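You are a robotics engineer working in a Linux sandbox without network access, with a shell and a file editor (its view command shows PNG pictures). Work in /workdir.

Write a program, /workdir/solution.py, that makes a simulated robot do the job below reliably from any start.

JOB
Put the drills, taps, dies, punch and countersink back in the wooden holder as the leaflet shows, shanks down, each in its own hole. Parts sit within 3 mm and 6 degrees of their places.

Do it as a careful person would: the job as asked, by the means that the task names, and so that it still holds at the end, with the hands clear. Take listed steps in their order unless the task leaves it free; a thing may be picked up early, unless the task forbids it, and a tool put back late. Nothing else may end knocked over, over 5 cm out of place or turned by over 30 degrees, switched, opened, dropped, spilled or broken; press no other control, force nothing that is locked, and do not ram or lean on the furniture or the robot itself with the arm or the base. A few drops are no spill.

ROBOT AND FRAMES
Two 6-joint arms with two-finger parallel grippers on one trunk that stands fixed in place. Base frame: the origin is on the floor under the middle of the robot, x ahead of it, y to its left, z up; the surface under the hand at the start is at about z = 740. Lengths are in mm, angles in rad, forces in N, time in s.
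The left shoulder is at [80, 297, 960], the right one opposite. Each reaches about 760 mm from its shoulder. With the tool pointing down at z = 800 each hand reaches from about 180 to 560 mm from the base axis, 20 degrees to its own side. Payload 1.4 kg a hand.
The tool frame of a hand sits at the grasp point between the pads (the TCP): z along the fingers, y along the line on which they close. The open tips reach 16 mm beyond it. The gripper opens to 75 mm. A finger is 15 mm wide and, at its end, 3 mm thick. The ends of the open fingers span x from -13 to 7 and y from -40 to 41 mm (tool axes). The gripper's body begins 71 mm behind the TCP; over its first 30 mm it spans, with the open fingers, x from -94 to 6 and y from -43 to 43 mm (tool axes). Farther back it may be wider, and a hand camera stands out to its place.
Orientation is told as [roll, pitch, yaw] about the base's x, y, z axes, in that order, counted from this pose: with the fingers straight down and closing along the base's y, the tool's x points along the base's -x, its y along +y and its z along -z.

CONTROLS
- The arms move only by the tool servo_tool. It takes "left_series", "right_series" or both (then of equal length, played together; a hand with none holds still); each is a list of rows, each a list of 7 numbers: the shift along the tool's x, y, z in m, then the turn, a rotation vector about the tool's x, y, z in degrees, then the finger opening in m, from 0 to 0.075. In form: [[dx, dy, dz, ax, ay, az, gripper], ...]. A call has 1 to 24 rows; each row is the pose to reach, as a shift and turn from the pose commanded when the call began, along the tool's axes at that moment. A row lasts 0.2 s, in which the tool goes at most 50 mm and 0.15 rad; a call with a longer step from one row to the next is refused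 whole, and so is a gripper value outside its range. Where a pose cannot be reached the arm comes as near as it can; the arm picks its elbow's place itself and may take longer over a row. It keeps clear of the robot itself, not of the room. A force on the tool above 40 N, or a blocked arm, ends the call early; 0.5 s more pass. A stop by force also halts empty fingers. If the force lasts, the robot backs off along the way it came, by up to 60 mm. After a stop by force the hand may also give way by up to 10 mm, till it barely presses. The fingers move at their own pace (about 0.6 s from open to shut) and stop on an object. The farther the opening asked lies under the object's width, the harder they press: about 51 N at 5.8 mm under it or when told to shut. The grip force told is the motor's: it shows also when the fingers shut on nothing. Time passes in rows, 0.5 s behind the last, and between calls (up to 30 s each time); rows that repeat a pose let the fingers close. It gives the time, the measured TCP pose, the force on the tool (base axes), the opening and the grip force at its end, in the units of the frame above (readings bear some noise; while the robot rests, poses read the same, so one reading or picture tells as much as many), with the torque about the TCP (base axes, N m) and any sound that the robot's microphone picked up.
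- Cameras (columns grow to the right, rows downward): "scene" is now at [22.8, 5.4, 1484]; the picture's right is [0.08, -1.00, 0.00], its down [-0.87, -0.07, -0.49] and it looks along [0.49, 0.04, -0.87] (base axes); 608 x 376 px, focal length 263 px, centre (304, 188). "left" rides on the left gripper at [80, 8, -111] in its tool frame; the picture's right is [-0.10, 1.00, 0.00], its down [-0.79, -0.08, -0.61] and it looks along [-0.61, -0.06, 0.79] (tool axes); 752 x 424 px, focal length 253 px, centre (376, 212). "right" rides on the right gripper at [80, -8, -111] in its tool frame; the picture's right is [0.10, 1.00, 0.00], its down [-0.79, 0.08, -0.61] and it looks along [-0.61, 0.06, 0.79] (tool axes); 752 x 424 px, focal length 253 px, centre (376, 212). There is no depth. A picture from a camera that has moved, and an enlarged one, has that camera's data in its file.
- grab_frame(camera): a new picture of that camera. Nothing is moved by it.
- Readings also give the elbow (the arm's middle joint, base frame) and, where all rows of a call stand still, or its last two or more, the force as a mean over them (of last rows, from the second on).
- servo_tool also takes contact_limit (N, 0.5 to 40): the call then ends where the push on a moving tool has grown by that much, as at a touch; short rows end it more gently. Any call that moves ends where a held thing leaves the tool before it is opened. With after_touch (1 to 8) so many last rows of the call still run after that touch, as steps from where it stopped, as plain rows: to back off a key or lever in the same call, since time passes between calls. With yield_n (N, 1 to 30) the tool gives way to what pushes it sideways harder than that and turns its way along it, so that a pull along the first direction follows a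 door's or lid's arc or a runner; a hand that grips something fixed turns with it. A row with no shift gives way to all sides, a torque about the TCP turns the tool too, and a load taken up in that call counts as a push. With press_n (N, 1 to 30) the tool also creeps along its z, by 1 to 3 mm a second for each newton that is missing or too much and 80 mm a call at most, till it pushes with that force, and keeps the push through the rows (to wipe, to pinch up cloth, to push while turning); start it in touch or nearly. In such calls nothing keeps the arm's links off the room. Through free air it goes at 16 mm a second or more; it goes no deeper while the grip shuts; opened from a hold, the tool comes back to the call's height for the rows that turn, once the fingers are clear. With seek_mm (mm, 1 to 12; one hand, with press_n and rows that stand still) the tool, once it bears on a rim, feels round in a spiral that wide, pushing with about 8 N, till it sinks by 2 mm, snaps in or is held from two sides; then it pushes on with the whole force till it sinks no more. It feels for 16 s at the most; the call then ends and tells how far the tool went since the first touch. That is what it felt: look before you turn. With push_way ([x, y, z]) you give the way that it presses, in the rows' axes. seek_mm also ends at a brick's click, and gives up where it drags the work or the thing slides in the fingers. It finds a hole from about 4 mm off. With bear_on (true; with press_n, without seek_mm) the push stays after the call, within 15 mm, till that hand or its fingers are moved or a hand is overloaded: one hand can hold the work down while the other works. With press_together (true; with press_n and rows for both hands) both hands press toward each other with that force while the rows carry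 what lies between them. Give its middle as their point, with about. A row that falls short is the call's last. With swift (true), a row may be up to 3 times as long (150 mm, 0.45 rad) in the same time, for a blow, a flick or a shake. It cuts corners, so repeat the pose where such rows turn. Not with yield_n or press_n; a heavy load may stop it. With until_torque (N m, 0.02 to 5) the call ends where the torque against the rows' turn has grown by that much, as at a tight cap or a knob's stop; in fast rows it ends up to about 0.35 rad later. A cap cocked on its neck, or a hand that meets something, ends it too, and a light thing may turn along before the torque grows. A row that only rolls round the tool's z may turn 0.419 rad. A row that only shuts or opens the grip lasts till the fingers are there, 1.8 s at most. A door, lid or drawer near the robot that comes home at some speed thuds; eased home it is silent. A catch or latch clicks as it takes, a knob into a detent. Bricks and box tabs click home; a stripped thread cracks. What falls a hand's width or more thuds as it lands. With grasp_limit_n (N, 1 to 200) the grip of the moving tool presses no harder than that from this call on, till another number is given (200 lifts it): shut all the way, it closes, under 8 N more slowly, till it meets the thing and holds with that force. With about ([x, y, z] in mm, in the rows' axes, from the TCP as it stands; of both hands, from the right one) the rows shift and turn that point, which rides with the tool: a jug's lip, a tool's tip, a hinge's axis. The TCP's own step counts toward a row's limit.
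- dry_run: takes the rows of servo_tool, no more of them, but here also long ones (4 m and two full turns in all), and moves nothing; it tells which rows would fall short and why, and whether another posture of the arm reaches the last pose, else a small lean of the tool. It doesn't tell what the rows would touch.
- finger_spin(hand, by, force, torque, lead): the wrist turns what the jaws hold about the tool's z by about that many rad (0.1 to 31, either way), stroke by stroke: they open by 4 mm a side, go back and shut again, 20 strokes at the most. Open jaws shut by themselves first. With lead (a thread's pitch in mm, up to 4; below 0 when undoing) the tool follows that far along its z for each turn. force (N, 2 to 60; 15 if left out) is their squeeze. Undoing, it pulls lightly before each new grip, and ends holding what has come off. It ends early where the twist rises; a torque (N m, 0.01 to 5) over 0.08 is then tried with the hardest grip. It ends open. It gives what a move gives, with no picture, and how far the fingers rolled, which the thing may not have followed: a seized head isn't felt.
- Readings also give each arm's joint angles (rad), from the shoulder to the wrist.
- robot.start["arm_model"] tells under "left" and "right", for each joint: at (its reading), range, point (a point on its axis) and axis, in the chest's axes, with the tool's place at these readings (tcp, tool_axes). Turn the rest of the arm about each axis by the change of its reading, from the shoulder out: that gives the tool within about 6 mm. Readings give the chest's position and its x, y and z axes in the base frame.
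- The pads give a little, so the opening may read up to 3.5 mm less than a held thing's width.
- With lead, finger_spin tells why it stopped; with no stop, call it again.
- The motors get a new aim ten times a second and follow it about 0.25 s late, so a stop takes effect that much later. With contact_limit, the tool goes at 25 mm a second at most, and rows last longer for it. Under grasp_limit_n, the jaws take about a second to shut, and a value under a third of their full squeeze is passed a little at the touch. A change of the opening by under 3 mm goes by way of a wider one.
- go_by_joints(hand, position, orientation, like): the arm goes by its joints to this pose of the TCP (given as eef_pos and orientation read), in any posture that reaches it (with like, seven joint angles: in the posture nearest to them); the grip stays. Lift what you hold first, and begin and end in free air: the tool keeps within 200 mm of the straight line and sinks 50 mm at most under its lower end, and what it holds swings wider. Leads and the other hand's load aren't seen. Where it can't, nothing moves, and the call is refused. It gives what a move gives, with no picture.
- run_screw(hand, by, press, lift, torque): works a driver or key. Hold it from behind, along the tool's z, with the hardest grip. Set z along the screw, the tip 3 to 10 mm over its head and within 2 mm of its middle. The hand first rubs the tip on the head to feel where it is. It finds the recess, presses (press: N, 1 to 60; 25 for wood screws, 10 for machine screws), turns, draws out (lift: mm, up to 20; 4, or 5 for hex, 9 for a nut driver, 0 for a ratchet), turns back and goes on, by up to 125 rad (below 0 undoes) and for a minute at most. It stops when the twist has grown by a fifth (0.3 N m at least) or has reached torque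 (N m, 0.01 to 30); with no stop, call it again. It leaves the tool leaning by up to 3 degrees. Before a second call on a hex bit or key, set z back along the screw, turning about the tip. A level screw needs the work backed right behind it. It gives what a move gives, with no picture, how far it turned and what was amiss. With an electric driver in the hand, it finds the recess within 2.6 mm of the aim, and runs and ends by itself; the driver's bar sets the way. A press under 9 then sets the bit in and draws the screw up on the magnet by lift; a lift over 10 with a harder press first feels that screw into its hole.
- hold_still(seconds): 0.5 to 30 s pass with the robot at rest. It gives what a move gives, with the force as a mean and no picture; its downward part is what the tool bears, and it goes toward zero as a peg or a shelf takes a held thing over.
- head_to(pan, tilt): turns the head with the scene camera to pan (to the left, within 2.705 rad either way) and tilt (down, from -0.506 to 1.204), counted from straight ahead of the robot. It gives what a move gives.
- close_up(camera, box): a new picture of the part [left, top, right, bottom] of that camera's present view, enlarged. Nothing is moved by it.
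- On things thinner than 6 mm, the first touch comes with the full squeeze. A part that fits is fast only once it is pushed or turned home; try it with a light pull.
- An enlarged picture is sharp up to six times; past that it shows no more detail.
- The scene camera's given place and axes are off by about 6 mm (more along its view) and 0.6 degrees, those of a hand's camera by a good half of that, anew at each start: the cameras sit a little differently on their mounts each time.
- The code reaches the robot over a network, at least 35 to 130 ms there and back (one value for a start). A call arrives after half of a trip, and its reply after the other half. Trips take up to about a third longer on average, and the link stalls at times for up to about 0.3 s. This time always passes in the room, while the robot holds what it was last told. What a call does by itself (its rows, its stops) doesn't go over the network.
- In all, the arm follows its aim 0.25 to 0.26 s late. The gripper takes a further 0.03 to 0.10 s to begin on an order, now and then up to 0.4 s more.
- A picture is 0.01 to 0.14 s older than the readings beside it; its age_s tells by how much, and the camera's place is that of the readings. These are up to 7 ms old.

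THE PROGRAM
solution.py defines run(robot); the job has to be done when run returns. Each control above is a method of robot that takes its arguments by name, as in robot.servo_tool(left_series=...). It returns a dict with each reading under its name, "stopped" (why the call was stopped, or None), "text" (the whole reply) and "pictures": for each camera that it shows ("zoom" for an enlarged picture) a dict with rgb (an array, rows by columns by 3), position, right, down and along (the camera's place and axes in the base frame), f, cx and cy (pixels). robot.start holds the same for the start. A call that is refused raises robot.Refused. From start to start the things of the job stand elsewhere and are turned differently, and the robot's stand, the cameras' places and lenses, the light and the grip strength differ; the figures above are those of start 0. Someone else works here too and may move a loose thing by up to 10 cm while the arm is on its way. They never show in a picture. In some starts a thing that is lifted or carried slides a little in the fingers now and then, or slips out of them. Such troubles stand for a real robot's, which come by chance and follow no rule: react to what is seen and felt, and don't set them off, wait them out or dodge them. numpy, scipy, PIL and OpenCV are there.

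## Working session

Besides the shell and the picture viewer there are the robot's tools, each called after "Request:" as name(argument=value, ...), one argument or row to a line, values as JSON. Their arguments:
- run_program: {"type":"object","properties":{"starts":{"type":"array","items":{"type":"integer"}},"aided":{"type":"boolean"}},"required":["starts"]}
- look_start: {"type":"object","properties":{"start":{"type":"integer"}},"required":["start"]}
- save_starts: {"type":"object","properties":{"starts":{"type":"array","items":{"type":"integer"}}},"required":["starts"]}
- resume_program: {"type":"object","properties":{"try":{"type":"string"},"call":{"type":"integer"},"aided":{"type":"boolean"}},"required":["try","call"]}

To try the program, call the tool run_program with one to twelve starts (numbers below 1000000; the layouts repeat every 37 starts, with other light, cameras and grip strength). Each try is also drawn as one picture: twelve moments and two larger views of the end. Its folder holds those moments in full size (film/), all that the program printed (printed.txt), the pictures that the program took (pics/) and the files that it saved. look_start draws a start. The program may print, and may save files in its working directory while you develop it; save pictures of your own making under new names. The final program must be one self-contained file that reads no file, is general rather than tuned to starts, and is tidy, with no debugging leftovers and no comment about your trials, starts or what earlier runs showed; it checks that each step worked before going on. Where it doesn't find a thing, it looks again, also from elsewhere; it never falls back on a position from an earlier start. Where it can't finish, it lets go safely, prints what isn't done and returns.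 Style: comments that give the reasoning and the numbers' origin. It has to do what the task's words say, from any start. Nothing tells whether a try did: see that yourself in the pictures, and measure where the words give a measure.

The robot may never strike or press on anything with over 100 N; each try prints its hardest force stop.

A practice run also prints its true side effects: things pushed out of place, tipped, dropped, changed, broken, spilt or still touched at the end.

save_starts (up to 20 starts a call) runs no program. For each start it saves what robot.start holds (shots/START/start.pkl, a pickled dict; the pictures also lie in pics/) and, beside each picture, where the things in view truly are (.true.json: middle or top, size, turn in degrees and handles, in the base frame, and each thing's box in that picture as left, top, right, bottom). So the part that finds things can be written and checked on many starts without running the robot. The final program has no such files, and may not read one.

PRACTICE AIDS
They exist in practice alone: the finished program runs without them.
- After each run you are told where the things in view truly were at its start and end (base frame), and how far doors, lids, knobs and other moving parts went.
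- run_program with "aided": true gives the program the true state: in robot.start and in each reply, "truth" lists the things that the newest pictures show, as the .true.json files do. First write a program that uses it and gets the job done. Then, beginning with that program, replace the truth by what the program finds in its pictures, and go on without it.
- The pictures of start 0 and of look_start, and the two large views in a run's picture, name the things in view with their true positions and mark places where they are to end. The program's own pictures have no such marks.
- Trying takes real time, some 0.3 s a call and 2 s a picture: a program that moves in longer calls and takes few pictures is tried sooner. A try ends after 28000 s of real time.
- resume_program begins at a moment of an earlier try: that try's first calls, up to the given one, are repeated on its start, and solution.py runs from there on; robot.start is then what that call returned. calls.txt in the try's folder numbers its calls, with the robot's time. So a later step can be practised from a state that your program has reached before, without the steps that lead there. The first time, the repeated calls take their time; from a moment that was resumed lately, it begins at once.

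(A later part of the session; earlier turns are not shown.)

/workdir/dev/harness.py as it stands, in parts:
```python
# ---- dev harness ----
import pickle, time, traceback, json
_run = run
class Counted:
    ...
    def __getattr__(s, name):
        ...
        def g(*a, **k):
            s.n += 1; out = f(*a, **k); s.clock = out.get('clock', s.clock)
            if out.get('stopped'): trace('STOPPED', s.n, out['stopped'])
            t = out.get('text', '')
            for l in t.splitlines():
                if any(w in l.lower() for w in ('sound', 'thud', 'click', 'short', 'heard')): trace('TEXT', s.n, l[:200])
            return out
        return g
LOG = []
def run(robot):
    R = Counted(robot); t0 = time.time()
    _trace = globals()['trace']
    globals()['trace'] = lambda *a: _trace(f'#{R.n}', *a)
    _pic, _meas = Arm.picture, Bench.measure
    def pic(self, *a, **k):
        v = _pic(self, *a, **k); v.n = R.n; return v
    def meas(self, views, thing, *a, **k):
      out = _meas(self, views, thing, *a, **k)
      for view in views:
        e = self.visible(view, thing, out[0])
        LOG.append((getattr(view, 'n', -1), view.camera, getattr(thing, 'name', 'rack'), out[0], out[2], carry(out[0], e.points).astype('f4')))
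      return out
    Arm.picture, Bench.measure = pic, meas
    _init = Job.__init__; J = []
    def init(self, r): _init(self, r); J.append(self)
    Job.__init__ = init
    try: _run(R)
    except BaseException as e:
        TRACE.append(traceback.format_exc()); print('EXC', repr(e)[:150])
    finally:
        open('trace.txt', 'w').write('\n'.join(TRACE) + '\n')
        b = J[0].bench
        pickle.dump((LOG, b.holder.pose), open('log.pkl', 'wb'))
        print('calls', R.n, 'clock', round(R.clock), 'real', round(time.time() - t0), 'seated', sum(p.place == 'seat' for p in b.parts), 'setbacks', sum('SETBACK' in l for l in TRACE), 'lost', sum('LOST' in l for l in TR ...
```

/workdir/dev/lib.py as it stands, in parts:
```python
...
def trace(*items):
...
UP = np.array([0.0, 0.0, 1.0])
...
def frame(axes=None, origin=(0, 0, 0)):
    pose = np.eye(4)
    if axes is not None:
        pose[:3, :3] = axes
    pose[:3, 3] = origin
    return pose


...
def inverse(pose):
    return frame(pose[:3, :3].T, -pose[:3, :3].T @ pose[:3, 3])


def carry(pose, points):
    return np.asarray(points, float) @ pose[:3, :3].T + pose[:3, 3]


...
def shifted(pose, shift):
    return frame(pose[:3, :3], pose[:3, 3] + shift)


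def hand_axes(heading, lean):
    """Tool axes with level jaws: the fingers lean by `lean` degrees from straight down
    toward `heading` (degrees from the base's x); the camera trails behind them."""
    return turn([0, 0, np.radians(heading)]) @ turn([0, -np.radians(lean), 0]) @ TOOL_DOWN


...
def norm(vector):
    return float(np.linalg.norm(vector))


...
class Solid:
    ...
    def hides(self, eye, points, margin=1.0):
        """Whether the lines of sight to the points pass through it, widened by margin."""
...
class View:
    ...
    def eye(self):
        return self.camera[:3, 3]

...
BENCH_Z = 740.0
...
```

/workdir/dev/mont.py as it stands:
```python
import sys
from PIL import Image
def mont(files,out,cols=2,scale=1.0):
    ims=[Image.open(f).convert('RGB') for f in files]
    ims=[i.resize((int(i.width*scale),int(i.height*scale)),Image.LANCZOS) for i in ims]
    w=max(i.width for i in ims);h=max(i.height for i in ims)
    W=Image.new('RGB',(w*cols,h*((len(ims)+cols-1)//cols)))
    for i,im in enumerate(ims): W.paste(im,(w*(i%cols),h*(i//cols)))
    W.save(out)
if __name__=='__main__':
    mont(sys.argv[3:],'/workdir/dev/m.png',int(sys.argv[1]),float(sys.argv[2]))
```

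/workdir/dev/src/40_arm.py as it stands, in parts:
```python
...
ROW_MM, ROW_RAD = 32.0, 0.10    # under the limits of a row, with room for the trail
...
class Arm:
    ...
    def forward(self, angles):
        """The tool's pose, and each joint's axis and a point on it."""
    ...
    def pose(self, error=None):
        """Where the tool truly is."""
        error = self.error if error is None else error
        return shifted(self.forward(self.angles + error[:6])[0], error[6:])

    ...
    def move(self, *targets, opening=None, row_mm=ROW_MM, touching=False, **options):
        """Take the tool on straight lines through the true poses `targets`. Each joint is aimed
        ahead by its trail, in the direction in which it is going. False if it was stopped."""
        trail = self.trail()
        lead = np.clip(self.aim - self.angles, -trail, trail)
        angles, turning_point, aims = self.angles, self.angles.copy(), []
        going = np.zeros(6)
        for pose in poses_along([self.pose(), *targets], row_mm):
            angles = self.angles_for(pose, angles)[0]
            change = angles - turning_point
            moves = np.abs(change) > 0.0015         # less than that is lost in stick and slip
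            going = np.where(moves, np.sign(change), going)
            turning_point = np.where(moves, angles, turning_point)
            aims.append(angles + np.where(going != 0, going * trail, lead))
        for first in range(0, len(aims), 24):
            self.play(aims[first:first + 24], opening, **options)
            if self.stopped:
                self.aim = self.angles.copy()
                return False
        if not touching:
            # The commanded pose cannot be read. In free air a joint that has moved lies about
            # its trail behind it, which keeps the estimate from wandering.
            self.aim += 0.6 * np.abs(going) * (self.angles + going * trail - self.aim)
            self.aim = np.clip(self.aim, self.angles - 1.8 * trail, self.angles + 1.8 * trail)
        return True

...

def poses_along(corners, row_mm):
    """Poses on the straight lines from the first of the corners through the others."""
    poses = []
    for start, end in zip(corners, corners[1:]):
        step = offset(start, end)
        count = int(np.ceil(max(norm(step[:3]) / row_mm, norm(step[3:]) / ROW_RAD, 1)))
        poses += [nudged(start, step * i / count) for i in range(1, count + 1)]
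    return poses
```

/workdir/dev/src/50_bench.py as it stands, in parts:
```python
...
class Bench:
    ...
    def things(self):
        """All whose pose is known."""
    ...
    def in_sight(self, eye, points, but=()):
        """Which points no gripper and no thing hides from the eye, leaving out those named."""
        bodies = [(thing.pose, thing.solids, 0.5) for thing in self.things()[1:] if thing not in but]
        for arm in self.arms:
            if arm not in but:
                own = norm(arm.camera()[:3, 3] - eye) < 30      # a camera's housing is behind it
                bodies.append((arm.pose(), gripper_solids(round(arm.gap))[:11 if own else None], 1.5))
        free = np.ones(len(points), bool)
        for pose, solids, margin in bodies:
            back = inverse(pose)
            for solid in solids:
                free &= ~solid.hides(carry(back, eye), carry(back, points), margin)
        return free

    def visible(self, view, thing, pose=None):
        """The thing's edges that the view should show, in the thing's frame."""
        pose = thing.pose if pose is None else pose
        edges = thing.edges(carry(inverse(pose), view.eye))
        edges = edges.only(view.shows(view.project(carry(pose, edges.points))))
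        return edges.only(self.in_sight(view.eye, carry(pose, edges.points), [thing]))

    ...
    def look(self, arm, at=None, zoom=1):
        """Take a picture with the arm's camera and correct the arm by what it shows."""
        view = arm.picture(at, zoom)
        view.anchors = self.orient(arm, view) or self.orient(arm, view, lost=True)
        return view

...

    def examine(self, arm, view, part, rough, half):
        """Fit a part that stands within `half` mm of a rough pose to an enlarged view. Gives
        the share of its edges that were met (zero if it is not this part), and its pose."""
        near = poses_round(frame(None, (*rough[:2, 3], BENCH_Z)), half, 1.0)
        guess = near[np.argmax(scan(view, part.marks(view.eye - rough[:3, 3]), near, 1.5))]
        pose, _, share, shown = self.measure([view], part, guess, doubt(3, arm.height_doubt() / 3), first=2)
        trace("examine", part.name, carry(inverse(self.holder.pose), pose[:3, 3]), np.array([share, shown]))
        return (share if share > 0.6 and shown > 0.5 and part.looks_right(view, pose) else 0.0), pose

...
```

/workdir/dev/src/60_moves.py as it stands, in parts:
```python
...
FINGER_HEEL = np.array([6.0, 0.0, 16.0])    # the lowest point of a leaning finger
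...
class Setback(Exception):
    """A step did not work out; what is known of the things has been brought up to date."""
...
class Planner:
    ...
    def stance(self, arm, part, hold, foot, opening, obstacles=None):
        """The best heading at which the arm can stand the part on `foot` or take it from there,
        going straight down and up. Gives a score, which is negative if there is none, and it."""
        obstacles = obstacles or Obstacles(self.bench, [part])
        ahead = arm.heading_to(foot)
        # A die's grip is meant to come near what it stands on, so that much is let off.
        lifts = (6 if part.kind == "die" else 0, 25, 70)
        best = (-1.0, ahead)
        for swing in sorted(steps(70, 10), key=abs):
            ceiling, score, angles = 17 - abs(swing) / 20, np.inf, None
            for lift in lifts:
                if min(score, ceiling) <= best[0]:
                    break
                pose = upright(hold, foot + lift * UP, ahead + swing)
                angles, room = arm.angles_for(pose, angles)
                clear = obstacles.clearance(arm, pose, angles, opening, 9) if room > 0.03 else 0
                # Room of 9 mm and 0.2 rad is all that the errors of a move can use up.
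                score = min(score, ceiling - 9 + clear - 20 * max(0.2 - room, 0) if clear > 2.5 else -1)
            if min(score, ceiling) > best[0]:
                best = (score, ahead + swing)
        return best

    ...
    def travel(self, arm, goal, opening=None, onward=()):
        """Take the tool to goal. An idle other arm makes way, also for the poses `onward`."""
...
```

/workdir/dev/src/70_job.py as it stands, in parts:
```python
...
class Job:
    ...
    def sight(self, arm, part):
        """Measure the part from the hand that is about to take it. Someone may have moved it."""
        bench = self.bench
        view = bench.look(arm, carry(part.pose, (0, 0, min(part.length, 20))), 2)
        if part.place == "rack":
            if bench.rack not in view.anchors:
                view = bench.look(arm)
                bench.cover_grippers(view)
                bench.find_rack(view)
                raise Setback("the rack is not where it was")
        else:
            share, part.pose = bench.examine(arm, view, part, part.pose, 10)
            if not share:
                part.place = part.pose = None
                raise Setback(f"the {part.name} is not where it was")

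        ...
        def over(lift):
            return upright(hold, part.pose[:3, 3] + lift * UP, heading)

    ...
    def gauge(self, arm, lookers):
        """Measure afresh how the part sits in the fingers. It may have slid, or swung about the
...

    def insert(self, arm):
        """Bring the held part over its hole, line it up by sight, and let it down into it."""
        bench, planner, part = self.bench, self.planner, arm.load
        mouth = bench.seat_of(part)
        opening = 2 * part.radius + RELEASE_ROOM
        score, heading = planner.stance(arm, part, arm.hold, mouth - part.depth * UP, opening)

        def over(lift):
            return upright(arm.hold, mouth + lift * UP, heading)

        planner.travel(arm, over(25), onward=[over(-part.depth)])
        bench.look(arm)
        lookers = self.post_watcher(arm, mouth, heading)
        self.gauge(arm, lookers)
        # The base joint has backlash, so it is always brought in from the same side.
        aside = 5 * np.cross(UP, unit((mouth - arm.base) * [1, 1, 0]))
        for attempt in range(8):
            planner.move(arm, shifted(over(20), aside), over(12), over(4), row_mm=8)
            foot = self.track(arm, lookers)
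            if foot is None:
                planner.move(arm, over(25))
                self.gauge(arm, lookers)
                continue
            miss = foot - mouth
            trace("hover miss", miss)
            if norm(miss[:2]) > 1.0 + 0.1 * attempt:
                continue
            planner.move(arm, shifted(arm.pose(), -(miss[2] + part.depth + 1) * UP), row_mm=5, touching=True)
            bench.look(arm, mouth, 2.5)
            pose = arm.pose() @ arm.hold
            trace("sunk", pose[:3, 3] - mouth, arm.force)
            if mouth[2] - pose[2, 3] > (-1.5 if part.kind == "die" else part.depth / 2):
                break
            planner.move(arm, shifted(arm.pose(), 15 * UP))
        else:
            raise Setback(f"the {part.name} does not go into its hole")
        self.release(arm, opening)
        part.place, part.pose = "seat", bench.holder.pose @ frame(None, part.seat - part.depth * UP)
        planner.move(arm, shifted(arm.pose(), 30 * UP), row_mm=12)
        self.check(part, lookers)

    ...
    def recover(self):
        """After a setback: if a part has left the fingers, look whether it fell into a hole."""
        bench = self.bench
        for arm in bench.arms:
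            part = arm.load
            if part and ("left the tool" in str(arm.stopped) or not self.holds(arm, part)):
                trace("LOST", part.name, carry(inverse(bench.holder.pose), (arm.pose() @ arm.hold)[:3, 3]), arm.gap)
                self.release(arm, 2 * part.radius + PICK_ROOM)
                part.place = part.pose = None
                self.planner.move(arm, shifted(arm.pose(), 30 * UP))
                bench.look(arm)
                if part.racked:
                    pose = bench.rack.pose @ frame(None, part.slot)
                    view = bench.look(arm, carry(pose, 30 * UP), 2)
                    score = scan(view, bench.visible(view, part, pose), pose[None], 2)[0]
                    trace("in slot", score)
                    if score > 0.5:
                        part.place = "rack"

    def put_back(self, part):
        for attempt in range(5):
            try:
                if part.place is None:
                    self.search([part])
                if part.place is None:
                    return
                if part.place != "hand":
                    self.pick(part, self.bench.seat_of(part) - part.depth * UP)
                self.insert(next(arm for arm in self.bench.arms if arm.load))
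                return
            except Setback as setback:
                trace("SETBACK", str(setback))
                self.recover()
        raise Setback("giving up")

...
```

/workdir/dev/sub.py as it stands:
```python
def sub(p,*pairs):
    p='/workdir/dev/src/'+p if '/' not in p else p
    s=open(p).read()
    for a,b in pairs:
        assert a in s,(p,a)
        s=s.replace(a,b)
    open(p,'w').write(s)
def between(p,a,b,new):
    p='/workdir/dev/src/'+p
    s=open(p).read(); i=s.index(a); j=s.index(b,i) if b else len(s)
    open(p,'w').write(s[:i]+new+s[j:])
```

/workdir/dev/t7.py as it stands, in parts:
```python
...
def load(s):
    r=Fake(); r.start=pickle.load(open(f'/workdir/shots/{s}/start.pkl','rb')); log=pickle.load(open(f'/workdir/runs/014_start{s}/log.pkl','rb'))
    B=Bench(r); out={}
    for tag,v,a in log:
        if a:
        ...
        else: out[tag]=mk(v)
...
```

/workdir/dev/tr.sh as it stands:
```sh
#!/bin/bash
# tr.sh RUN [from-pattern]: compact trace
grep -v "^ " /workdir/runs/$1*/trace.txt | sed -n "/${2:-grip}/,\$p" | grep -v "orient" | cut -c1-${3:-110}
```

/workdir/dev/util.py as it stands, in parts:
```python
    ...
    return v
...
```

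View /workdir/dev/m.png

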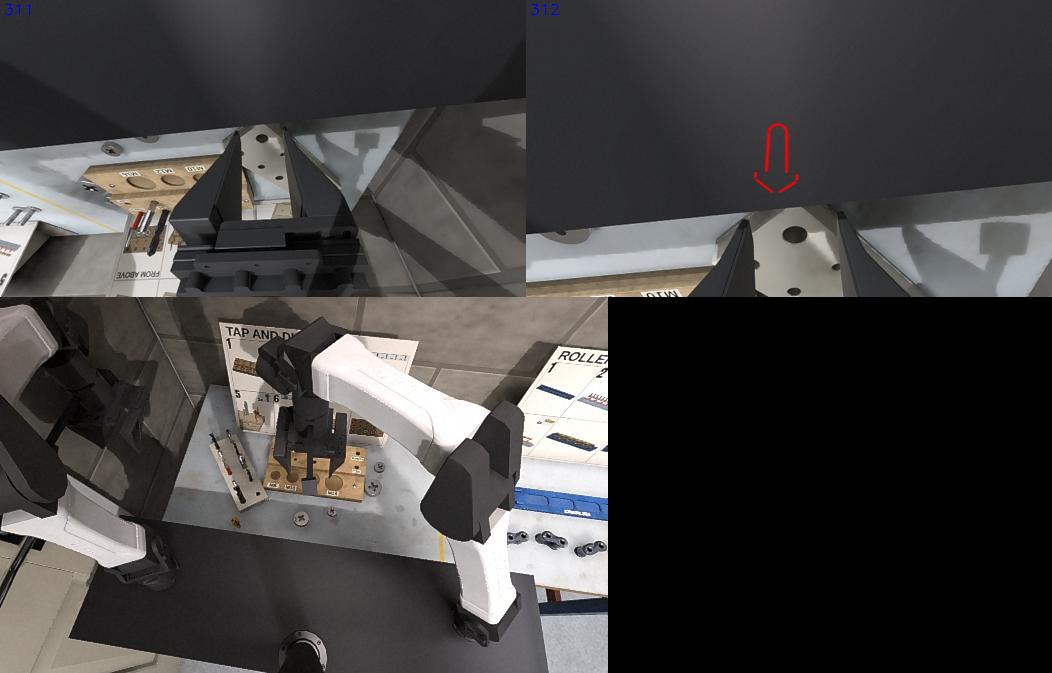

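```bash
cd /workdir/dev; cat > /tmp/e1.py <<'E'
import sys; sys.path.insert(0,'/workdir/dev')
from sub import *
sub('40_arm.py',("""        for first in range(0, len(aims), 24):
""","""        # After a push the commanded pose lies beyond the tool, which lengthens the first step.
        lag = len(poses_along([self.forward(self.aim)[0], self.forward(aims[0])[0]], ROW_MM + 10, 0.13))
        aims[:1] = np.linspace(self.aim, aims[0], lag + 1)[1:]
        for first in range(0, len(aims), 24):
"""),
("def poses_along(corners, row_mm):","def poses_along(corners, row_mm, row_rad=ROW_RAD):"),
("norm(step[3:]) / ROW_RAD, 1)","norm(step[3:]) / row_rad, 1)"))
sub('50_bench.py',('''        """Which points no gripper and no thing hides from the eye, leaving out those named."""
        bodies = [(thing.pose, thing.solids, 0.5) for thing in self.things()[1:] if thing not in but]
''','''        """Which points are hidden from the eye by no thing or gripper but those named, nor by
        the trunk."""
        bodies = [(thing.pose, thing.solids, 0.5) for thing in self.things()[1:] if thing not in but]
        bodies.append((np.eye(4), self.arms[0].trunk, 0.0))
'''))
sub('60_moves.py',("""                score = min(score, ceiling - 9 + clear - 20 * max(0.2 - room, 0) if clear > 2.5 else -1)
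""","""                score = min(score, ceiling - 9 + clear - 20 * max(0.2 - room, 0) if clear > 2.5 else -1)
                if any(solid.hides((pose @ arm.mount)[:3, 3], foot[None], 8)[0] for solid in arm.trunk):
                    score = min(score, 0.5)
"""))
between('70_job.py',"            planner.move(arm, shifted(arm.pose(), -(miss[2]","        else:\n            raise Setback(f\"the {part.name} does not go",'''            if self.lower(arm, mouth):
                break
            planner.move(arm, shifted(arm.pose(), 30 * UP))
            self.gauge(arm, lookers)
''')
sub('70_job.py',("    def insert(self, arm):\n",'''    def lower(self, arm, mouth):
        """Let the part down in short steps, so that it presses only lightly if it meets the rim,
        where the soft arm would skid. Gives whether it went in."""
        part = arm.load
        depth = min(part.depth, carry(inverse(arm.hold), FINGER_HEEL)[2])
        foot = (arm.pose() @ arm.hold)[:3, 3] - mouth
        for step in (foot[2] + 6, 12, 12, 12):
            self.planner.move(arm, shifted(arm.pose(), -min(step, foot[2] + depth + 3) * UP), row_mm=5, touching=True)
            self.bench.look(arm, mouth, 2.5)
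            foot = (arm.pose() @ arm.hold)[:3, 3] - mouth
            trace("sunk", foot, arm.force)
            if norm(foot[:2]) > 2.0:
                return False
            if -foot[2] > 0.8 * depth:
                break
        return -foot[2] > 0.4 * depth

    def insert(self, arm):
'''),("for attempt in range(8):\n            planner.move(arm, shifted(over(20)","for attempt in range(14):\n            planner.move(arm, shifted(over(20)"),
("1.0 + 0.1 * attempt:","min(1.0 + 0.1 * attempt, 1.5):"),
("""            share, part.pose = bench.examine(arm, view, part, part.pose, 10)
""","""            if len(bench.visible(view, part)) < 20:
                return
            share, part.pose = bench.examine(arm, view, part, part.pose, 10, 0.45)
"""),
("""        raise Setback("giving up")""","""        if part.place == "hand":
            raise Setback("giving up")"""),
("""                    if score > 0.5:
                        part.place = "rack"
""","""                    if score > 0.5:
                        part.place = "rack"
                self.planner.travel(arm, frame(hand_axes(0, 5), (290, 230 * np.sign(arm.base[1]), BENCH_Z + 230)), 60)
                self.robot.grab_frame(camera="scene")
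                for looker in bench.arms:
                    bench.look(looker)
"""))
sub('50_bench.py',("def examine(self, arm, view, part, rough, half):","def examine(self, arm, view, part, rough, half, least=0.6):"),("share if share > 0.6 and shown","share if share > least and shown"))
sub('/workdir/dev/harness.py',("            if out.get('stopped')","            if 'truth' in out and name in ('grab_frame','close_up'): TRUTH[s.n] = out['truth']\n            if out.get('stopped')"),
("LOG = []","LOG = []; TRUTH = {}; DUMPS = []\ndef snap(b):\n    return dict(things={getattr(t,'name',type(t).__name__):(t.pose, getattr(t,'place',None), t.spread) for t in (b.holder,b.rack,b.leaflet,*b.parts)},\n                arms=[dict({k:v for k,v in vars(a).items() if k in ('angles','error','spread','gap','opening','mount','hold','aim','told','mount_share')}, load=a.load and a.load.name) for a in b.arms])"),
("    _init = Job.__init__;","""    _vol = Job.views_of_load
    def vol(self, arm, lookers):
        views = _vol(self, arm, lookers)
        DUMPS.append((sys._getframe(1).f_code.co_name, arm.side, [(v.n, v.camera) for v in views], copy.deepcopy(snap(self.bench))))
        return views
    Job.views_of_load = vol
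    _init = Job.__init__;"""),
("import pickle, time,","import sys, copy, pickle, time,"),
("        print('calls'","        pickle.dump((DUMPS, TRUTH, snap(b)), open('dumps.pkl', 'wb'))\n        print('calls'"))
E
python3 /tmp/e1.py && ./build.sh dev/harness.py && OMP_NUM_THREADS=1 python3 t13.py 4 0
```

```text
4 moves 180 solo 0 way 5 minapart 21 9 []
0 moves 181 solo 0 way 6 minapart 14 12 []
```

Request:
run_program(
  starts=[1,3,4,5,6,7],
  aided=true,
)

```text
start 1: the program ran to its end; ended at 409 s after 538 calls; force stops 0; side effects: none; picture: runs/022_start1/film.png
truly, at the start (base frame, mm): smallest twist drill middle [456.0, 143.0, 782.0], turned -100.0 degrees; smallest thread tap middle [377.0, 200.0, 773.0], turned -60.0 degrees; small twist drill middle [370.0, 158.0, 784.0], turned -20.0 degrees; small thread tap middle [464.0, 184.0, 780.0], turned 20.0 degrees; large twist drill middle [507.0, 176.0, 789.0], turned 60.0 degrees; large thread tap middle [500.0, 135.0, 782.0], turned 100.0 degrees; largest twist drill middle [334.0, 207.0, 798.0], turned 140.0 degrees; largest thread tap middle [413.0, 150.0, 785.0], turned 180.0 degrees; red dot punch middle [420.0, 192.0, 789.0], turned -140.0 degrees; gold countersink middle [371.0, 298.0, 767.0], turned 131.0 degrees; smallest thread die middle [383.0, -20.0, 744.0], turned 73.0 degrees; small thread die middle [545.0, -213.0, 745.0], turned 22.0 degrees; large thread die middle [518.0, -280.0, 747.0], turned 86.0 degrees; largest thread die middle [371.0, -174.0, 749.0], turned -91.0 degrees; white wash rack middle [417.0, 171.0, 752.0], turned -100.0 degrees; door lever middle [139.0, 472.0, 1021.0], turned to -0.0 degrees (shut 0.0, open 40.0)
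truly, at the end (base frame, mm): smallest twist drill middle [542.0, 84.0, 785.0], turned -102.0 degrees; smallest thread tap middle [500.0, 83.0, 776.0], turned -68.0 degrees; small twist drill middle [542.0, 38.0, 787.0], turned -23.0 degrees; small thread tap middle [500.0, 38.0, 783.0], turned 8.0 degrees; large twist drill middle [542.0, -15.0, 792.0], turned 43.0 degrees; large thread tap middle [500.0, -14.0, 785.0], turned 85.0 degrees; largest twist drill middle [542.0, -73.0, 802.0], turned 122.0 degrees; largest thread tap middle [500.0, -72.0, 788.0], turned 174.0 degrees; red dot punch middle [542.0, -127.0, 792.0], turned -154.0 degrees; gold countersink middle [500.0, -126.0, 775.0], turned 109.0 degrees; smallest thread die middle [453.0, 84.0, 759.0], turned 86.0 degrees; small thread die middle [452.0, 38.0, 760.0], turned 52.0 degrees; large thread die middle [452.0, -14.0, 762.0], turned 120.0 degrees; largest thread die middle [452.0, -72.0, 764.0], turned -88.0 degrees; white wash rack middle [416.0, 171.0, 752.0], turned -100.0 degrees; leaflet middle [647.0, -43.0, 887.0], turned -88.0 degrees
truly, parts that move: door lever turns from 0 (shut) to 40 (open) degrees: -0 at the start, -0 to -0 on the way, -0 at the end
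calls 538 clock 409 real 485 seated 14 setbacks 1 lost 1

start 3: the program ran to its end; ended at 427 s after 548 calls; force stops 0; side effects: none; picture: runs/022_start3/film.png
truly, at the start (base frame, mm): smallest twist drill middle [505.0, 382.0, 782.0], turned -104.0 degrees; smallest thread tap middle [429.0, 444.0, 773.0], turned -64.0 degrees; small twist drill middle [419.0, 403.0, 784.0], turned -24.0 degrees; small thread tap middle [515.0, 423.0, 780.0], turned 16.0 degrees; large twist drill middle [557.0, 413.0, 789.0], turned 56.0 degrees; large thread tap middle [547.0, 372.0, 782.0], turned 96.0 degrees; largest twist drill middle [386.0, 454.0, 798.0], turned 136.0 degrees; largest thread tap middle [462.0, 393.0, 785.0], turned 176.0 degrees; red dot punch middle [472.0, 434.0, 789.0], turned -144.0 degrees; gold countersink middle [313.0, 116.0, 767.0], turned 157.0 degrees; smallest thread die middle [554.0, -145.0, 744.0], turned 49.0 degrees; small thread die middle [462.0, -8.0, 745.0], turned 38.0 degrees; large thread die middle [385.0, 146.0, 747.0], turned 59.0 degrees; largest thread die middle [372.0, -14.0, 749.0], turned 11.0 degrees; pin link middle [345.0, -228.0, 760.0], turned -83.0 degrees; pin link middle [413.0, -234.0, 760.0], turned -95.0 degrees
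truly, at the end (base frame, mm): smallest twist drill middle [542.0, 284.0, 785.0], turned -114.0 degrees; smallest thread tap middle [500.0, 283.0, 776.0], turned -86.0 degrees; small twist drill middle [542.0, 238.0, 787.0], turned -46.0 degrees; small thread tap middle [500.0, 237.0, 783.0], turned -6.0 degrees; large thread tap middle [500.0, 186.0, 785.0], turned 74.0 degrees; largest twist drill middle [542.0, 128.0, 802.0], turned 92.0 degrees; largest thread tap middle [500.0, 128.0, 788.0], turned 143.0 degrees; red dot punch middle [542.0, 74.0, 792.0], turned -176.0 degrees; gold countersink middle [500.0, 73.0, 775.0], turned 166.0 degrees; smallest thread die middle [554.0, -145.0, 744.0], turned 49.0 degrees; small thread die middle [452.0, 237.0, 760.0], turned 66.0 degrees; large thread die middle [452.0, 185.0, 762.0], turned 61.0 degrees; largest thread die middle [453.0, 128.0, 764.0], turned 33.0 degrees; pin link middle [549.0, -234.0, 760.0], turned -98.0 degrees; pin link middle [481.0, -228.0, 760.0], turned -87.0 degrees; white wash rack middle [466.0, 413.0, 752.0], turned -104.0 degrees
calls 548 clock 427 real 500 seated 13 setbacks 6 lost 0

start 4: the program ran to its end; ended at 432 s after 541 calls; force stops 0; side effects: none; picture: runs/022_start4/film.png
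truly, at the start (base frame, mm): smallest twist drill middle [397.0, 244.0, 782.0], turned -54.0 degrees; smallest thread tap middle [301.0, 226.0, 773.0], turned -14.0 degrees; small twist drill middle [326.0, 192.0, 784.0], turned 26.0 degrees; small thread tap middle [373.0, 278.0, 780.0], turned 66.0 degrees; large twist drill middle [408.0, 304.0, 789.0], turned 106.0 degrees; large thread tap middle [433.0, 270.0, 782.0], turned 146.0 degrees; largest twist drill middle [266.0, 200.0, 798.0], turned -174.0 degrees; largest thread tap middle [362.0, 218.0, 785.0], turned -134.0 degrees; red dot punch middle [337.0, 252.0, 789.0], turned -94.0 degrees; gold countersink middle [205.0, 201.0, 767.0], turned -40.0 degrees; smallest thread die middle [277.0, -27.0, 744.0], turned -96.0 degrees; small thread die middle [422.0, -141.0, 745.0], turned 82.0 degrees; large thread die middle [246.0, 48.0, 747.0], turned -156.0 degrees; largest thread die middle [356.0, -125.0, 749.0], turned -116.0 degrees; door lever middle [39.0, 522.0, 1021.0], turned to -0.0 degrees (shut 0.0, open 40.0); leaflet middle [545.0, 60.0, 887.0], turned -89.0 degrees
truly, at the end (base frame, mm): smallest twist drill middle [442.0, 134.0, 785.0], turned -47.0 degrees; smallest thread tap middle [400.0, 133.0, 776.0], turned -22.0 degrees; small twist drill middle [442.0, 88.0, 787.0], turned 17.0 degrees; small thread tap middle [400.0, 87.0, 783.0], turned 39.0 degrees; large twist drill middle [442.0, 35.0, 792.0], turned 71.0 degrees; large thread tap middle [400.0, 36.0, 785.0], turned 113.0 degrees; gold countersink middle [206.0, 201.0, 767.0], turned -40.0 degrees; smallest thread die middle [352.0, 133.0, 759.0], turned -105.0 degrees; small thread die middle [352.0, 89.0, 760.0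], turned 82.0 degrees; large thread die middle [353.0, 36.0, 762.0], turned -105.0 degrees; largest thread die middle [351.0, -22.0, 764.0], turned 174.0 degrees; white wash rack middle [349.0, 235.0, 752.0], turned -54.0 degrees; leaflet middle [545.0, 60.0, 887.0], turned -89.0 degrees
truly, parts that move: door lever turns from 0 (shut) to 40 (open) degrees: -0 at the start, -0 to -0 on the way, -0 at the end
calls 541 clock 432 real 512 seated 12 setbacks 6 lost 1

start 5: the program ran to its end; ended at 450 s after 630 calls; force stops 0; side effects: none; picture: runs/022_start5/film.png
truly, at the start (base frame, mm): smallest twist drill middle [426.0, 312.0, 782.0], turned -104.0 degrees; smallest thread tap middle [351.0, 374.0, 773.0], turned -64.0 degrees; small twist drill middle [341.0, 334.0, 784.0], turned -24.0 degrees; small thread tap middle [436.0, 353.0, 780.0], turned 16.0 degrees; large twist drill middle [479.0, 342.0, 789.0], turned 56.0 degrees; large thread tap middle [469.0, 301.0, 782.0], turned 96.0 degrees; largest twist drill middle [308.0, 385.0, 798.0], turned 136.0 degrees; largest thread tap middle [383.0, 323.0, 785.0], turned 176.0 degrees; red dot punch middle [394.0, 363.0, 789.0], turned -144.0 degrees; gold countersink middle [527.0, 204.0, 767.0], turned 41.0 degrees; smallest thread die middle [274.0, -20.0, 744.0], turned -52.0 degrees; small thread die middle [443.0, -106.0, 745.0], turned 127.0 degrees; large thread die middle [494.0, -250.0, 747.0], turned 122.0 degrees; largest thread die middle [294.0, 83.0, 749.0], turned -106.0 degrees; white wash rack middle [389.0, 343.0, 752.0], turned -104.0 degrees; door lever middle [89.0, 572.0, 1021.0], turned to -0.0 degrees (shut 0.0, open 40.0)
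truly, at the end (base frame, mm): smallest twist drill middle [492.0, 183.0, 785.0], turned -121.0 degrees; smallest thread tap middle [450.0, 183.0, 776.0], turned -95.0 degrees; small twist drill middle [492.0, 137.0, 787.0], turned -52.0 degrees; small thread tap middle [450.0, 138.0, 783.0], turned -14.0 degrees; large twist drill middle [492.0, 86.0, 792.0], turned 23.0 degrees; large thread tap middle [450.0, 86.0, 785.0], turned 67.0 degrees; largest twist drill middle [492.0, 28.0, 802.0], turned 83.0 degrees; largest thread tap middle [450.0, 28.0, 788.0], turned 145.0 degrees; red dot punch middle [492.0, -26.0, 792.0], turned -170.0 degrees; gold countersink middle [527.0, 204.0, 767.0], turned 41.0 degrees; smallest thread die middle [402.0, 184.0, 759.0], turned -60.0 degrees; small thread die middle [402.0, 138.0, 760.0], turned 151.0 degrees; large thread die middle [403.0, 86.0, 762.0], turned 124.0 degrees; largest thread die middle [402.0, 28.0, 764.0], turned -82.0 degrees; white wash rack middle [388.0, 343.0, 752.0], turned -104.0 degrees; leaflet middle [618.0, 87.0, 887.0], turned -90.0 degrees
truly, parts that move: door lever turns from 0 (shut) to 40 (open) degrees: -0 at the start, -0 to -0 on the way, -0 at the end
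calls 630 clock 450 real 562 seated 13 setbacks 5 lost 0

start 6: the program ran to its end; ended at 408 s after 540 calls; force stops 0; side effects: none; picture: runs/022_start6/film.png
truly, at the start (base frame, mm): smallest twist drill middle [480.0, 200.0, 782.0], turned -83.0 degrees; smallest thread tap middle [388.0, 231.0, 773.0], turned -43.0 degrees; small twist drill middle [392.0, 190.0, 784.0], turned -3.0 degrees; small thread tap middle [475.0, 241.0, 780.0], turned 37.0 degrees; large twist drill middle [519.0, 246.0, 789.0], turned 77.0 degrees; large thread tap middle [524.0, 205.0, 782.0], turned 117.0 degrees; largest twist drill middle [344.0, 226.0, 798.0], turned 157.0 degrees; largest thread tap middle [436.0, 195.0, 785.0], turned -163.0 degrees; red dot punch middle [431.0, 236.0, 789.0], turned -123.0 degrees; gold countersink middle [287.0, 102.0, 767.0], turned -7.0 degrees; smallest thread die middle [297.0, -53.0, 744.0], turned 125.0 degrees; small thread die middle [614.0, -237.0, 745.0], turned -77.0 degrees; large thread die middle [401.0, -247.0, 747.0], turned 87.0 degrees; largest thread die middle [317.0, -121.0, 749.0], turned 160.0 degrees; white wash rack middle [434.0, 215.0, 752.0], turned -83.0 degrees; leaflet middle [624.0, 30.0, 887.0], turned -90.0 degrees
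truly, at the end (base frame, mm): smallest twist drill middle [492.0, 133.0, 785.0], turned -91.0 degrees; smallest thread tap middle [451.0, 134.0, 776.0], turned -54.0 degrees; small twist drill middle [492.0, 88.0, 787.0], turned -10.0 degrees; small thread tap middle [451.0, 88.0, 783.0], turned 17.0 degrees; large twist drill middle [492.0, 36.0, 792.0], turned 53.0 degrees; large thread tap middle [450.0, 36.0, 785.0], turned 96.0 degrees; largest twist drill middle [492.0, -22.0, 802.0], turned 136.0 degrees; largest thread tap middle [450.0, -22.0, 788.0], turned -177.0 degrees; red dot punch middle [492.0, -76.0, 792.0], turned -142.0 degrees; gold countersink middle [450.0, -76.0, 775.0], turned 30.0 degrees; smallest thread die middle [402.0, 134.0, 759.0], turned 121.0 degrees; small thread die middle [402.0, 88.0, 760.0], turned -26.0 degrees; large thread die middle [402.0, 36.0, 762.0], turned 101.0 degrees; largest thread die middle [402.0, -22.0, 764.0], turned 135.0 degrees; white wash rack middle [433.0, 216.0, 752.0], turned -83.0 degrees; leaflet middle [624.0, 30.0, 887.0], turned -90.0 degrees
truly, parts that move: door lever turns from 0 (shut) to 40 (open) degrees: -0 at the start, -0 to -0 on the way, -0 at the end
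calls 540 clock 408 real 490 seated 14 setbacks 1 lost 0

start 7: the program ran to its end; ended at 411 s after 520 calls; force stops 0; side effects: none; picture: runs/022_start7/film.png
truly, at the start (base frame, mm): smallest thread tap middle [392.0, 216.0, 773.0], turned -49.0 degrees; small twist drill middle [393.0, 174.0, 784.0], turned -9.0 degrees; small thread tap middle [480.0, 218.0, 780.0], turned 31.0 degrees; large twist drill middle [524.0, 219.0, 789.0], turned 71.0 degrees; large thread tap middle [525.0, 177.0, 782.0], turned 111.0 degrees; largest twist drill middle [348.0, 215.0, 798.0], turned 151.0 degrees; largest thread tap middle [437.0, 175.0, 785.0], turned -169.0 degrees; red dot punch middle [436.0, 217.0, 789.0], turned -129.0 degrees; gold countersink middle [373.0, 309.0, 767.0], turned -70.0 degrees; smallest thread die middle [395.0, -246.0, 744.0], turned 29.0 degrees; small thread die middle [485.0, -181.0, 745.0], turned 24.0 degrees; large thread die middle [284.0, 186.0, 747.0], turned -157.0 degrees; largest thread die middle [292.0, -280.0, 749.0], turned -78.0 degrees; white wash rack middle [437.0, 196.0, 752.0], turned -89.0 degrees; leaflet middle [624.0, -35.0, 887.0], turned -90.0 degrees
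truly, at the end (base frame, mm): smallest twist drill middle [492.0, 83.0, 785.0], turned -100.0 degrees; smallest thread tap middle [450.0, 83.0, 776.0], turned -66.0 degrees; small twist drill middle [492.0, 38.0, 787.0], turned -18.0 degrees; small thread tap middle [450.0, 37.0, 783.0], turned 8.0 degrees; large twist drill middle [492.0, -15.0, 792.0], turned 45.0 degrees; large thread tap middle [450.0, -15.0, 785.0], turned 87.0 degrees; largest twist drill middle [492.0, -72.0, 802.0], turned 126.0 degrees; red dot punch middle [492.0, -126.0, 792.0], turned -141.0 degrees; smallest thread die middle [403.0, 84.0, 759.0], turned 67.0 degrees; small thread die middle [402.0, 38.0, 760.0], turned -8.0 degrees; large thread die middle [402.0, -15.0, 762.0], turned -123.0 degrees; largest thread die middle [402.0, -73.0, 764.0], turned -99.0 degrees; white wash rack middle [436.0, 196.0, 752.0], turned -88.0 degrees; leaflet middle [624.0, -35.0, 887.0], turned -90.0 degrees
truly, parts that move: door lever turns from 0 (shut) to 40 (open) degrees: -0 at the start, -0 to -0 on the way, -0 at the end
calls 520 clock 411 real 499 seated 14 setbacks 0 lost 0
```

```bash
cd /workdir/dev; for s in 1 3 4 5 6 7; do echo "== $s"; grep -E "SETBACK|LOST|STOPPED|TEXT|in slot|Trace|Error" ../runs/022_start$s/trace.txt | cut -c1-150; done; python3 - <<'E'
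import pickle
D,T,S=pickle.load(open('/workdir/runs/022_start4/dumps.pkl','rb'))
k=sorted(T)[30]; print(T[k][0] if isinstance(T[k],list) else {a:(b[:1] if isinstance(b,list) else b) for a,b in T[k].items()})
E
```

```text
== 1
#377 STOPPED 377 stopped in row 4 (right hand): the held thing left the tool; the commanded pose is now the measured one
#377 SETBACK the right arm was stopped: stopped in row 4 (right hand): the held thing left the tool; the commanded pose is now the measured one
#377 LOST M16 die [-113.33 -239.64 49.42] 0
== 3
#427 SETBACK the M12 die is not where it was
#505 SETBACK the M8 die is not where it was
#516 SETBACK the M8 die is not where it was
#527 SETBACK the M8 die is not where it was
#538 SETBACK the M8 die is not where it was
#548 SETBACK the M8 die is not where it was
== 4
#343 TEXT 343 right hand out of reach, approached as far as the arm can: row 2 (row 2: the arm would meet the robot's body; short by 7.0 mm and 0.0 ra
#343 SETBACK the right arm was stopped: out of reach
#350 TEXT 350 left hand out of reach, approached as far as the arm can: row 4 (row 4: the arm would meet the robot's body; short by 15.0 mm and 0.0 ra
#350 SETBACK the left arm was stopped: out of reach
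#350 SETBACK no hand can take the countersink
#350 SETBACK no hand can take the countersink
#350 SETBACK no hand can take the countersink
#375 STOPPED 375 stopped in row 4 (right hand): the held thing left the tool; the commanded pose is now the measured one
#375 SETBACK the right arm was stopped: stopped in row 4 (right hand): the held thing left the tool; the commanded pose is now the measured one
#375 LOST M16 die [-45.09 -152.74 27.7] 0
== 5
#370 SETBACK the countersink is not where it was
#393 SETBACK the countersink is not where it was
#409 SETBACK the countersink is not where it was
#441 SETBACK the countersink is not where it was
#472 SETBACK the countersink is not where it was
== 6
#466 SETBACK the fingers do not come to rest at the M10 die
== 7
{'name': 'smallest twist drill', 'centre': [397.0, 244.0, 782.0], 'size': [7.0, 7.0, 74.0], 'yaw': -54.0, 'tilt': 0, 'foot_top_z': [745.0, 819.0]}
```

```bash
cd /workdir/dev; ./tr.sh 022_start1 "grip M16 die" 130 | head -24; echo; ./tr.sh 022_start4 "grip counter" 130 | head -30; echo;  ./tr.sh 022_start3 "grip M8 die" 130 | head -8;  ./tr.sh 022_start3 "grip M12 die" 130 | head -6; echo; ./tr.sh 022_start5 "grip counter" 130 | head -5;  ./tr.sh 022_start6 "grip M10 die" 130 | head -14
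```

```text
#365 grip M16 die 14.25 [right [30 20.46]]
#370 examine M16 die [-130.26 -258.62 -0] [0.67 1]
#370 die 0.08
#373 examine M16 die [-130.31 -258.63 -0.02] [0.84 1]
#373 die 0.04
#373 pick miss [0.49 0.72 -0.11] [-0.05 0 0.14]
#374 gap M16 die 44.5
#377 STOPPED 377 stopped in row 4 (right hand): the held thing left the tool; the commanded pose is now the measured one
#377 SETBACK the right arm was stopped: stopped in row 4 (right hand): the held thing left the tool; the commanded pose is now the
#377 LOST M16 die [-113.33 -239.64 49.42] 0
#386 leaflet 0.86 [83 -124 0]
#386 likely 0.74 [42 -266 0]
#387 examine M16 die [38.55 -270.51 0] [0.5 0.25]
#387 likely 0.67 [15 -239 0]
#388 examine M16 die [13 -233 0] [0 0]
#388 likely 0.64 [66 -248 0]
#389 examine M16 die [56 -234 0] [0 0]
#389 likely 0.58 [69 -176 0]
#390 examine M16 die [70 -177 0] [0 0]
#390 likely 0.56 [27 -263 0]
#391 examine M16 die [41 -268 0] [0 0]
#393 leaflet 1.12 [83 -128 0]
#393 likely 0.7 [-141 -275 0]
#394 examine M16 die [-140.74 -273.56 -0.02] [0.78 1]

#332 grip countersink 6.08 [right [55 133.39]]
#338 examine countersink [-195.26 66.95 0.05] [0.92 1]
#338 gold 1.38
#340 examine countersink [-200.49 71.72 -0.01] [0.87 1]
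#340 gold 1.21
#340 pick miss [-6.11 6.35 1.47] [1.15 -0.43 0.22]
#342 examine countersink [-210.15 80.81 0.01] [0.51 1]
#342 gold 1.57
#342 pick miss [-11.21 8.32 -0.78] [-0.68 0.54 0.24]
#343 TEXT 343 right hand out of reach, approached as far as the arm can: row 2 (row 2: the arm would meet the robot's body; short 
#343 SETBACK the right arm was stopped: out of reach
#343 grip countersink -1.5 [left [10 7.66]]
#350 TEXT 350 left hand out of reach, approached as far as the arm can: row 4 (row 4: the arm would meet the robot's body; short b
#350 SETBACK the left arm was stopped: out of reach
#350 grip countersink -20 None
#350 SETBACK no hand can take the countersink
#350 grip countersink -20 None
#350 SETBACK no hand can take the countersink
#350 grip countersink -20 None
#350 SETBACK no hand can take the countersink
#350 grip M16 die 13.75 [right [30 90.34]]
#354 examine M16 die [-43.35 -259.84 0] [0.76 1]
#354 die 0.3
#357 examine M16 die [-43.34 -261.01 -0] [0.67 1]
#357 die 0.14
#357 pick miss [2.28 -1.17 0.07] [-0.18 -0.01 -0.31]
#359 examine M16 die [-43.5 -260.11 -0] [0.73 1]
#359 die 0.13
#359 pick miss [-2.23 1.41 0.25] [-0.11 0.79 0.15]
#361 examine M16 die [-43.43 -260.2 -0] [0.8 1]

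#501 grip M8 die 9.69 [right [55 -4.4]]
#505 examine M8 die [44.18 -433.18 -0.39] [0.2 1]
#505 SETBACK the M8 die is not where it was
#508 leaflet 0.85 [119 -140 0]
#508 likely 0.81 [54 -428 0]
#509 examine M8 die [54.55 -428.34 0.07] [0.8 1]
#509 die 0.44
#509 grip M8 die 9.69 [right [55 -4.28]]
#421 grip M12 die 14.35 [left [30 -17.09]]
#427 examine M12 die [-125.65 -128.48 0] [0.15 1]
#427 SETBACK the M12 die is not where it was
#429 leaflet 0.69 [119 -140 0]
#429 likely 0.69 [-162 -53 0]
#430 examine M12 die [-160.7 -50.36 -0.01] [0.83 0.96]

#362 grip countersink 12.77 [left [30 19.58]]
#367 examine countersink [80.76 23.61 0] [0.49 0.64]
#367 gold 1.39
#370 examine countersink [73.9 17.74 0] [0.59 0.4]
#370 SETBACK the countersink is not where it was
#451 grip M10 die 12.85 [right [30 -4.45]]
#456 examine M10 die [160.5 -373.34 -1.81] [0.89 1]
#456 die 0.31
#458 examine M10 die [159.59 -372.52 -2.09] [0.8 1]
#458 die 0.35
#458 pick miss [-1.63 0.5 -2.02] [0.1 0.15 -0.13]
#460 examine M10 die [152.96 -372.15 0.43] [0.46 1]
#460 die 0.4
#460 pick miss [-6.84 0.91 2.82] [-0.55 0.25 0.57]
#462 examine M10 die [158.42 -369.96 -1.7] [0.8 1]
#462 die 0.32
#462 pick miss [5.44 2.62 -3.33] [0.35 0.17 -0.21]
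#464 examine M10 die [158.64 -369.43 -1.91] [0.79 1]
#464 die 0.34
```

```bash
cd /workdir/dev; python3 ov.py 022_start3 0.7 2 504 505:M8 && cp m.png m0.png; python3 ov.py 022_start5 0.7 2 367:counter 370:counter && cp m.png m1.png; python3 ov.py 022_start6 0.7 2 458:M10 460:M10 && cp m.png m2.png; python3 mont.py 1 1 m0.png m1.png m2.png && echo ok
```

```text
ok
```

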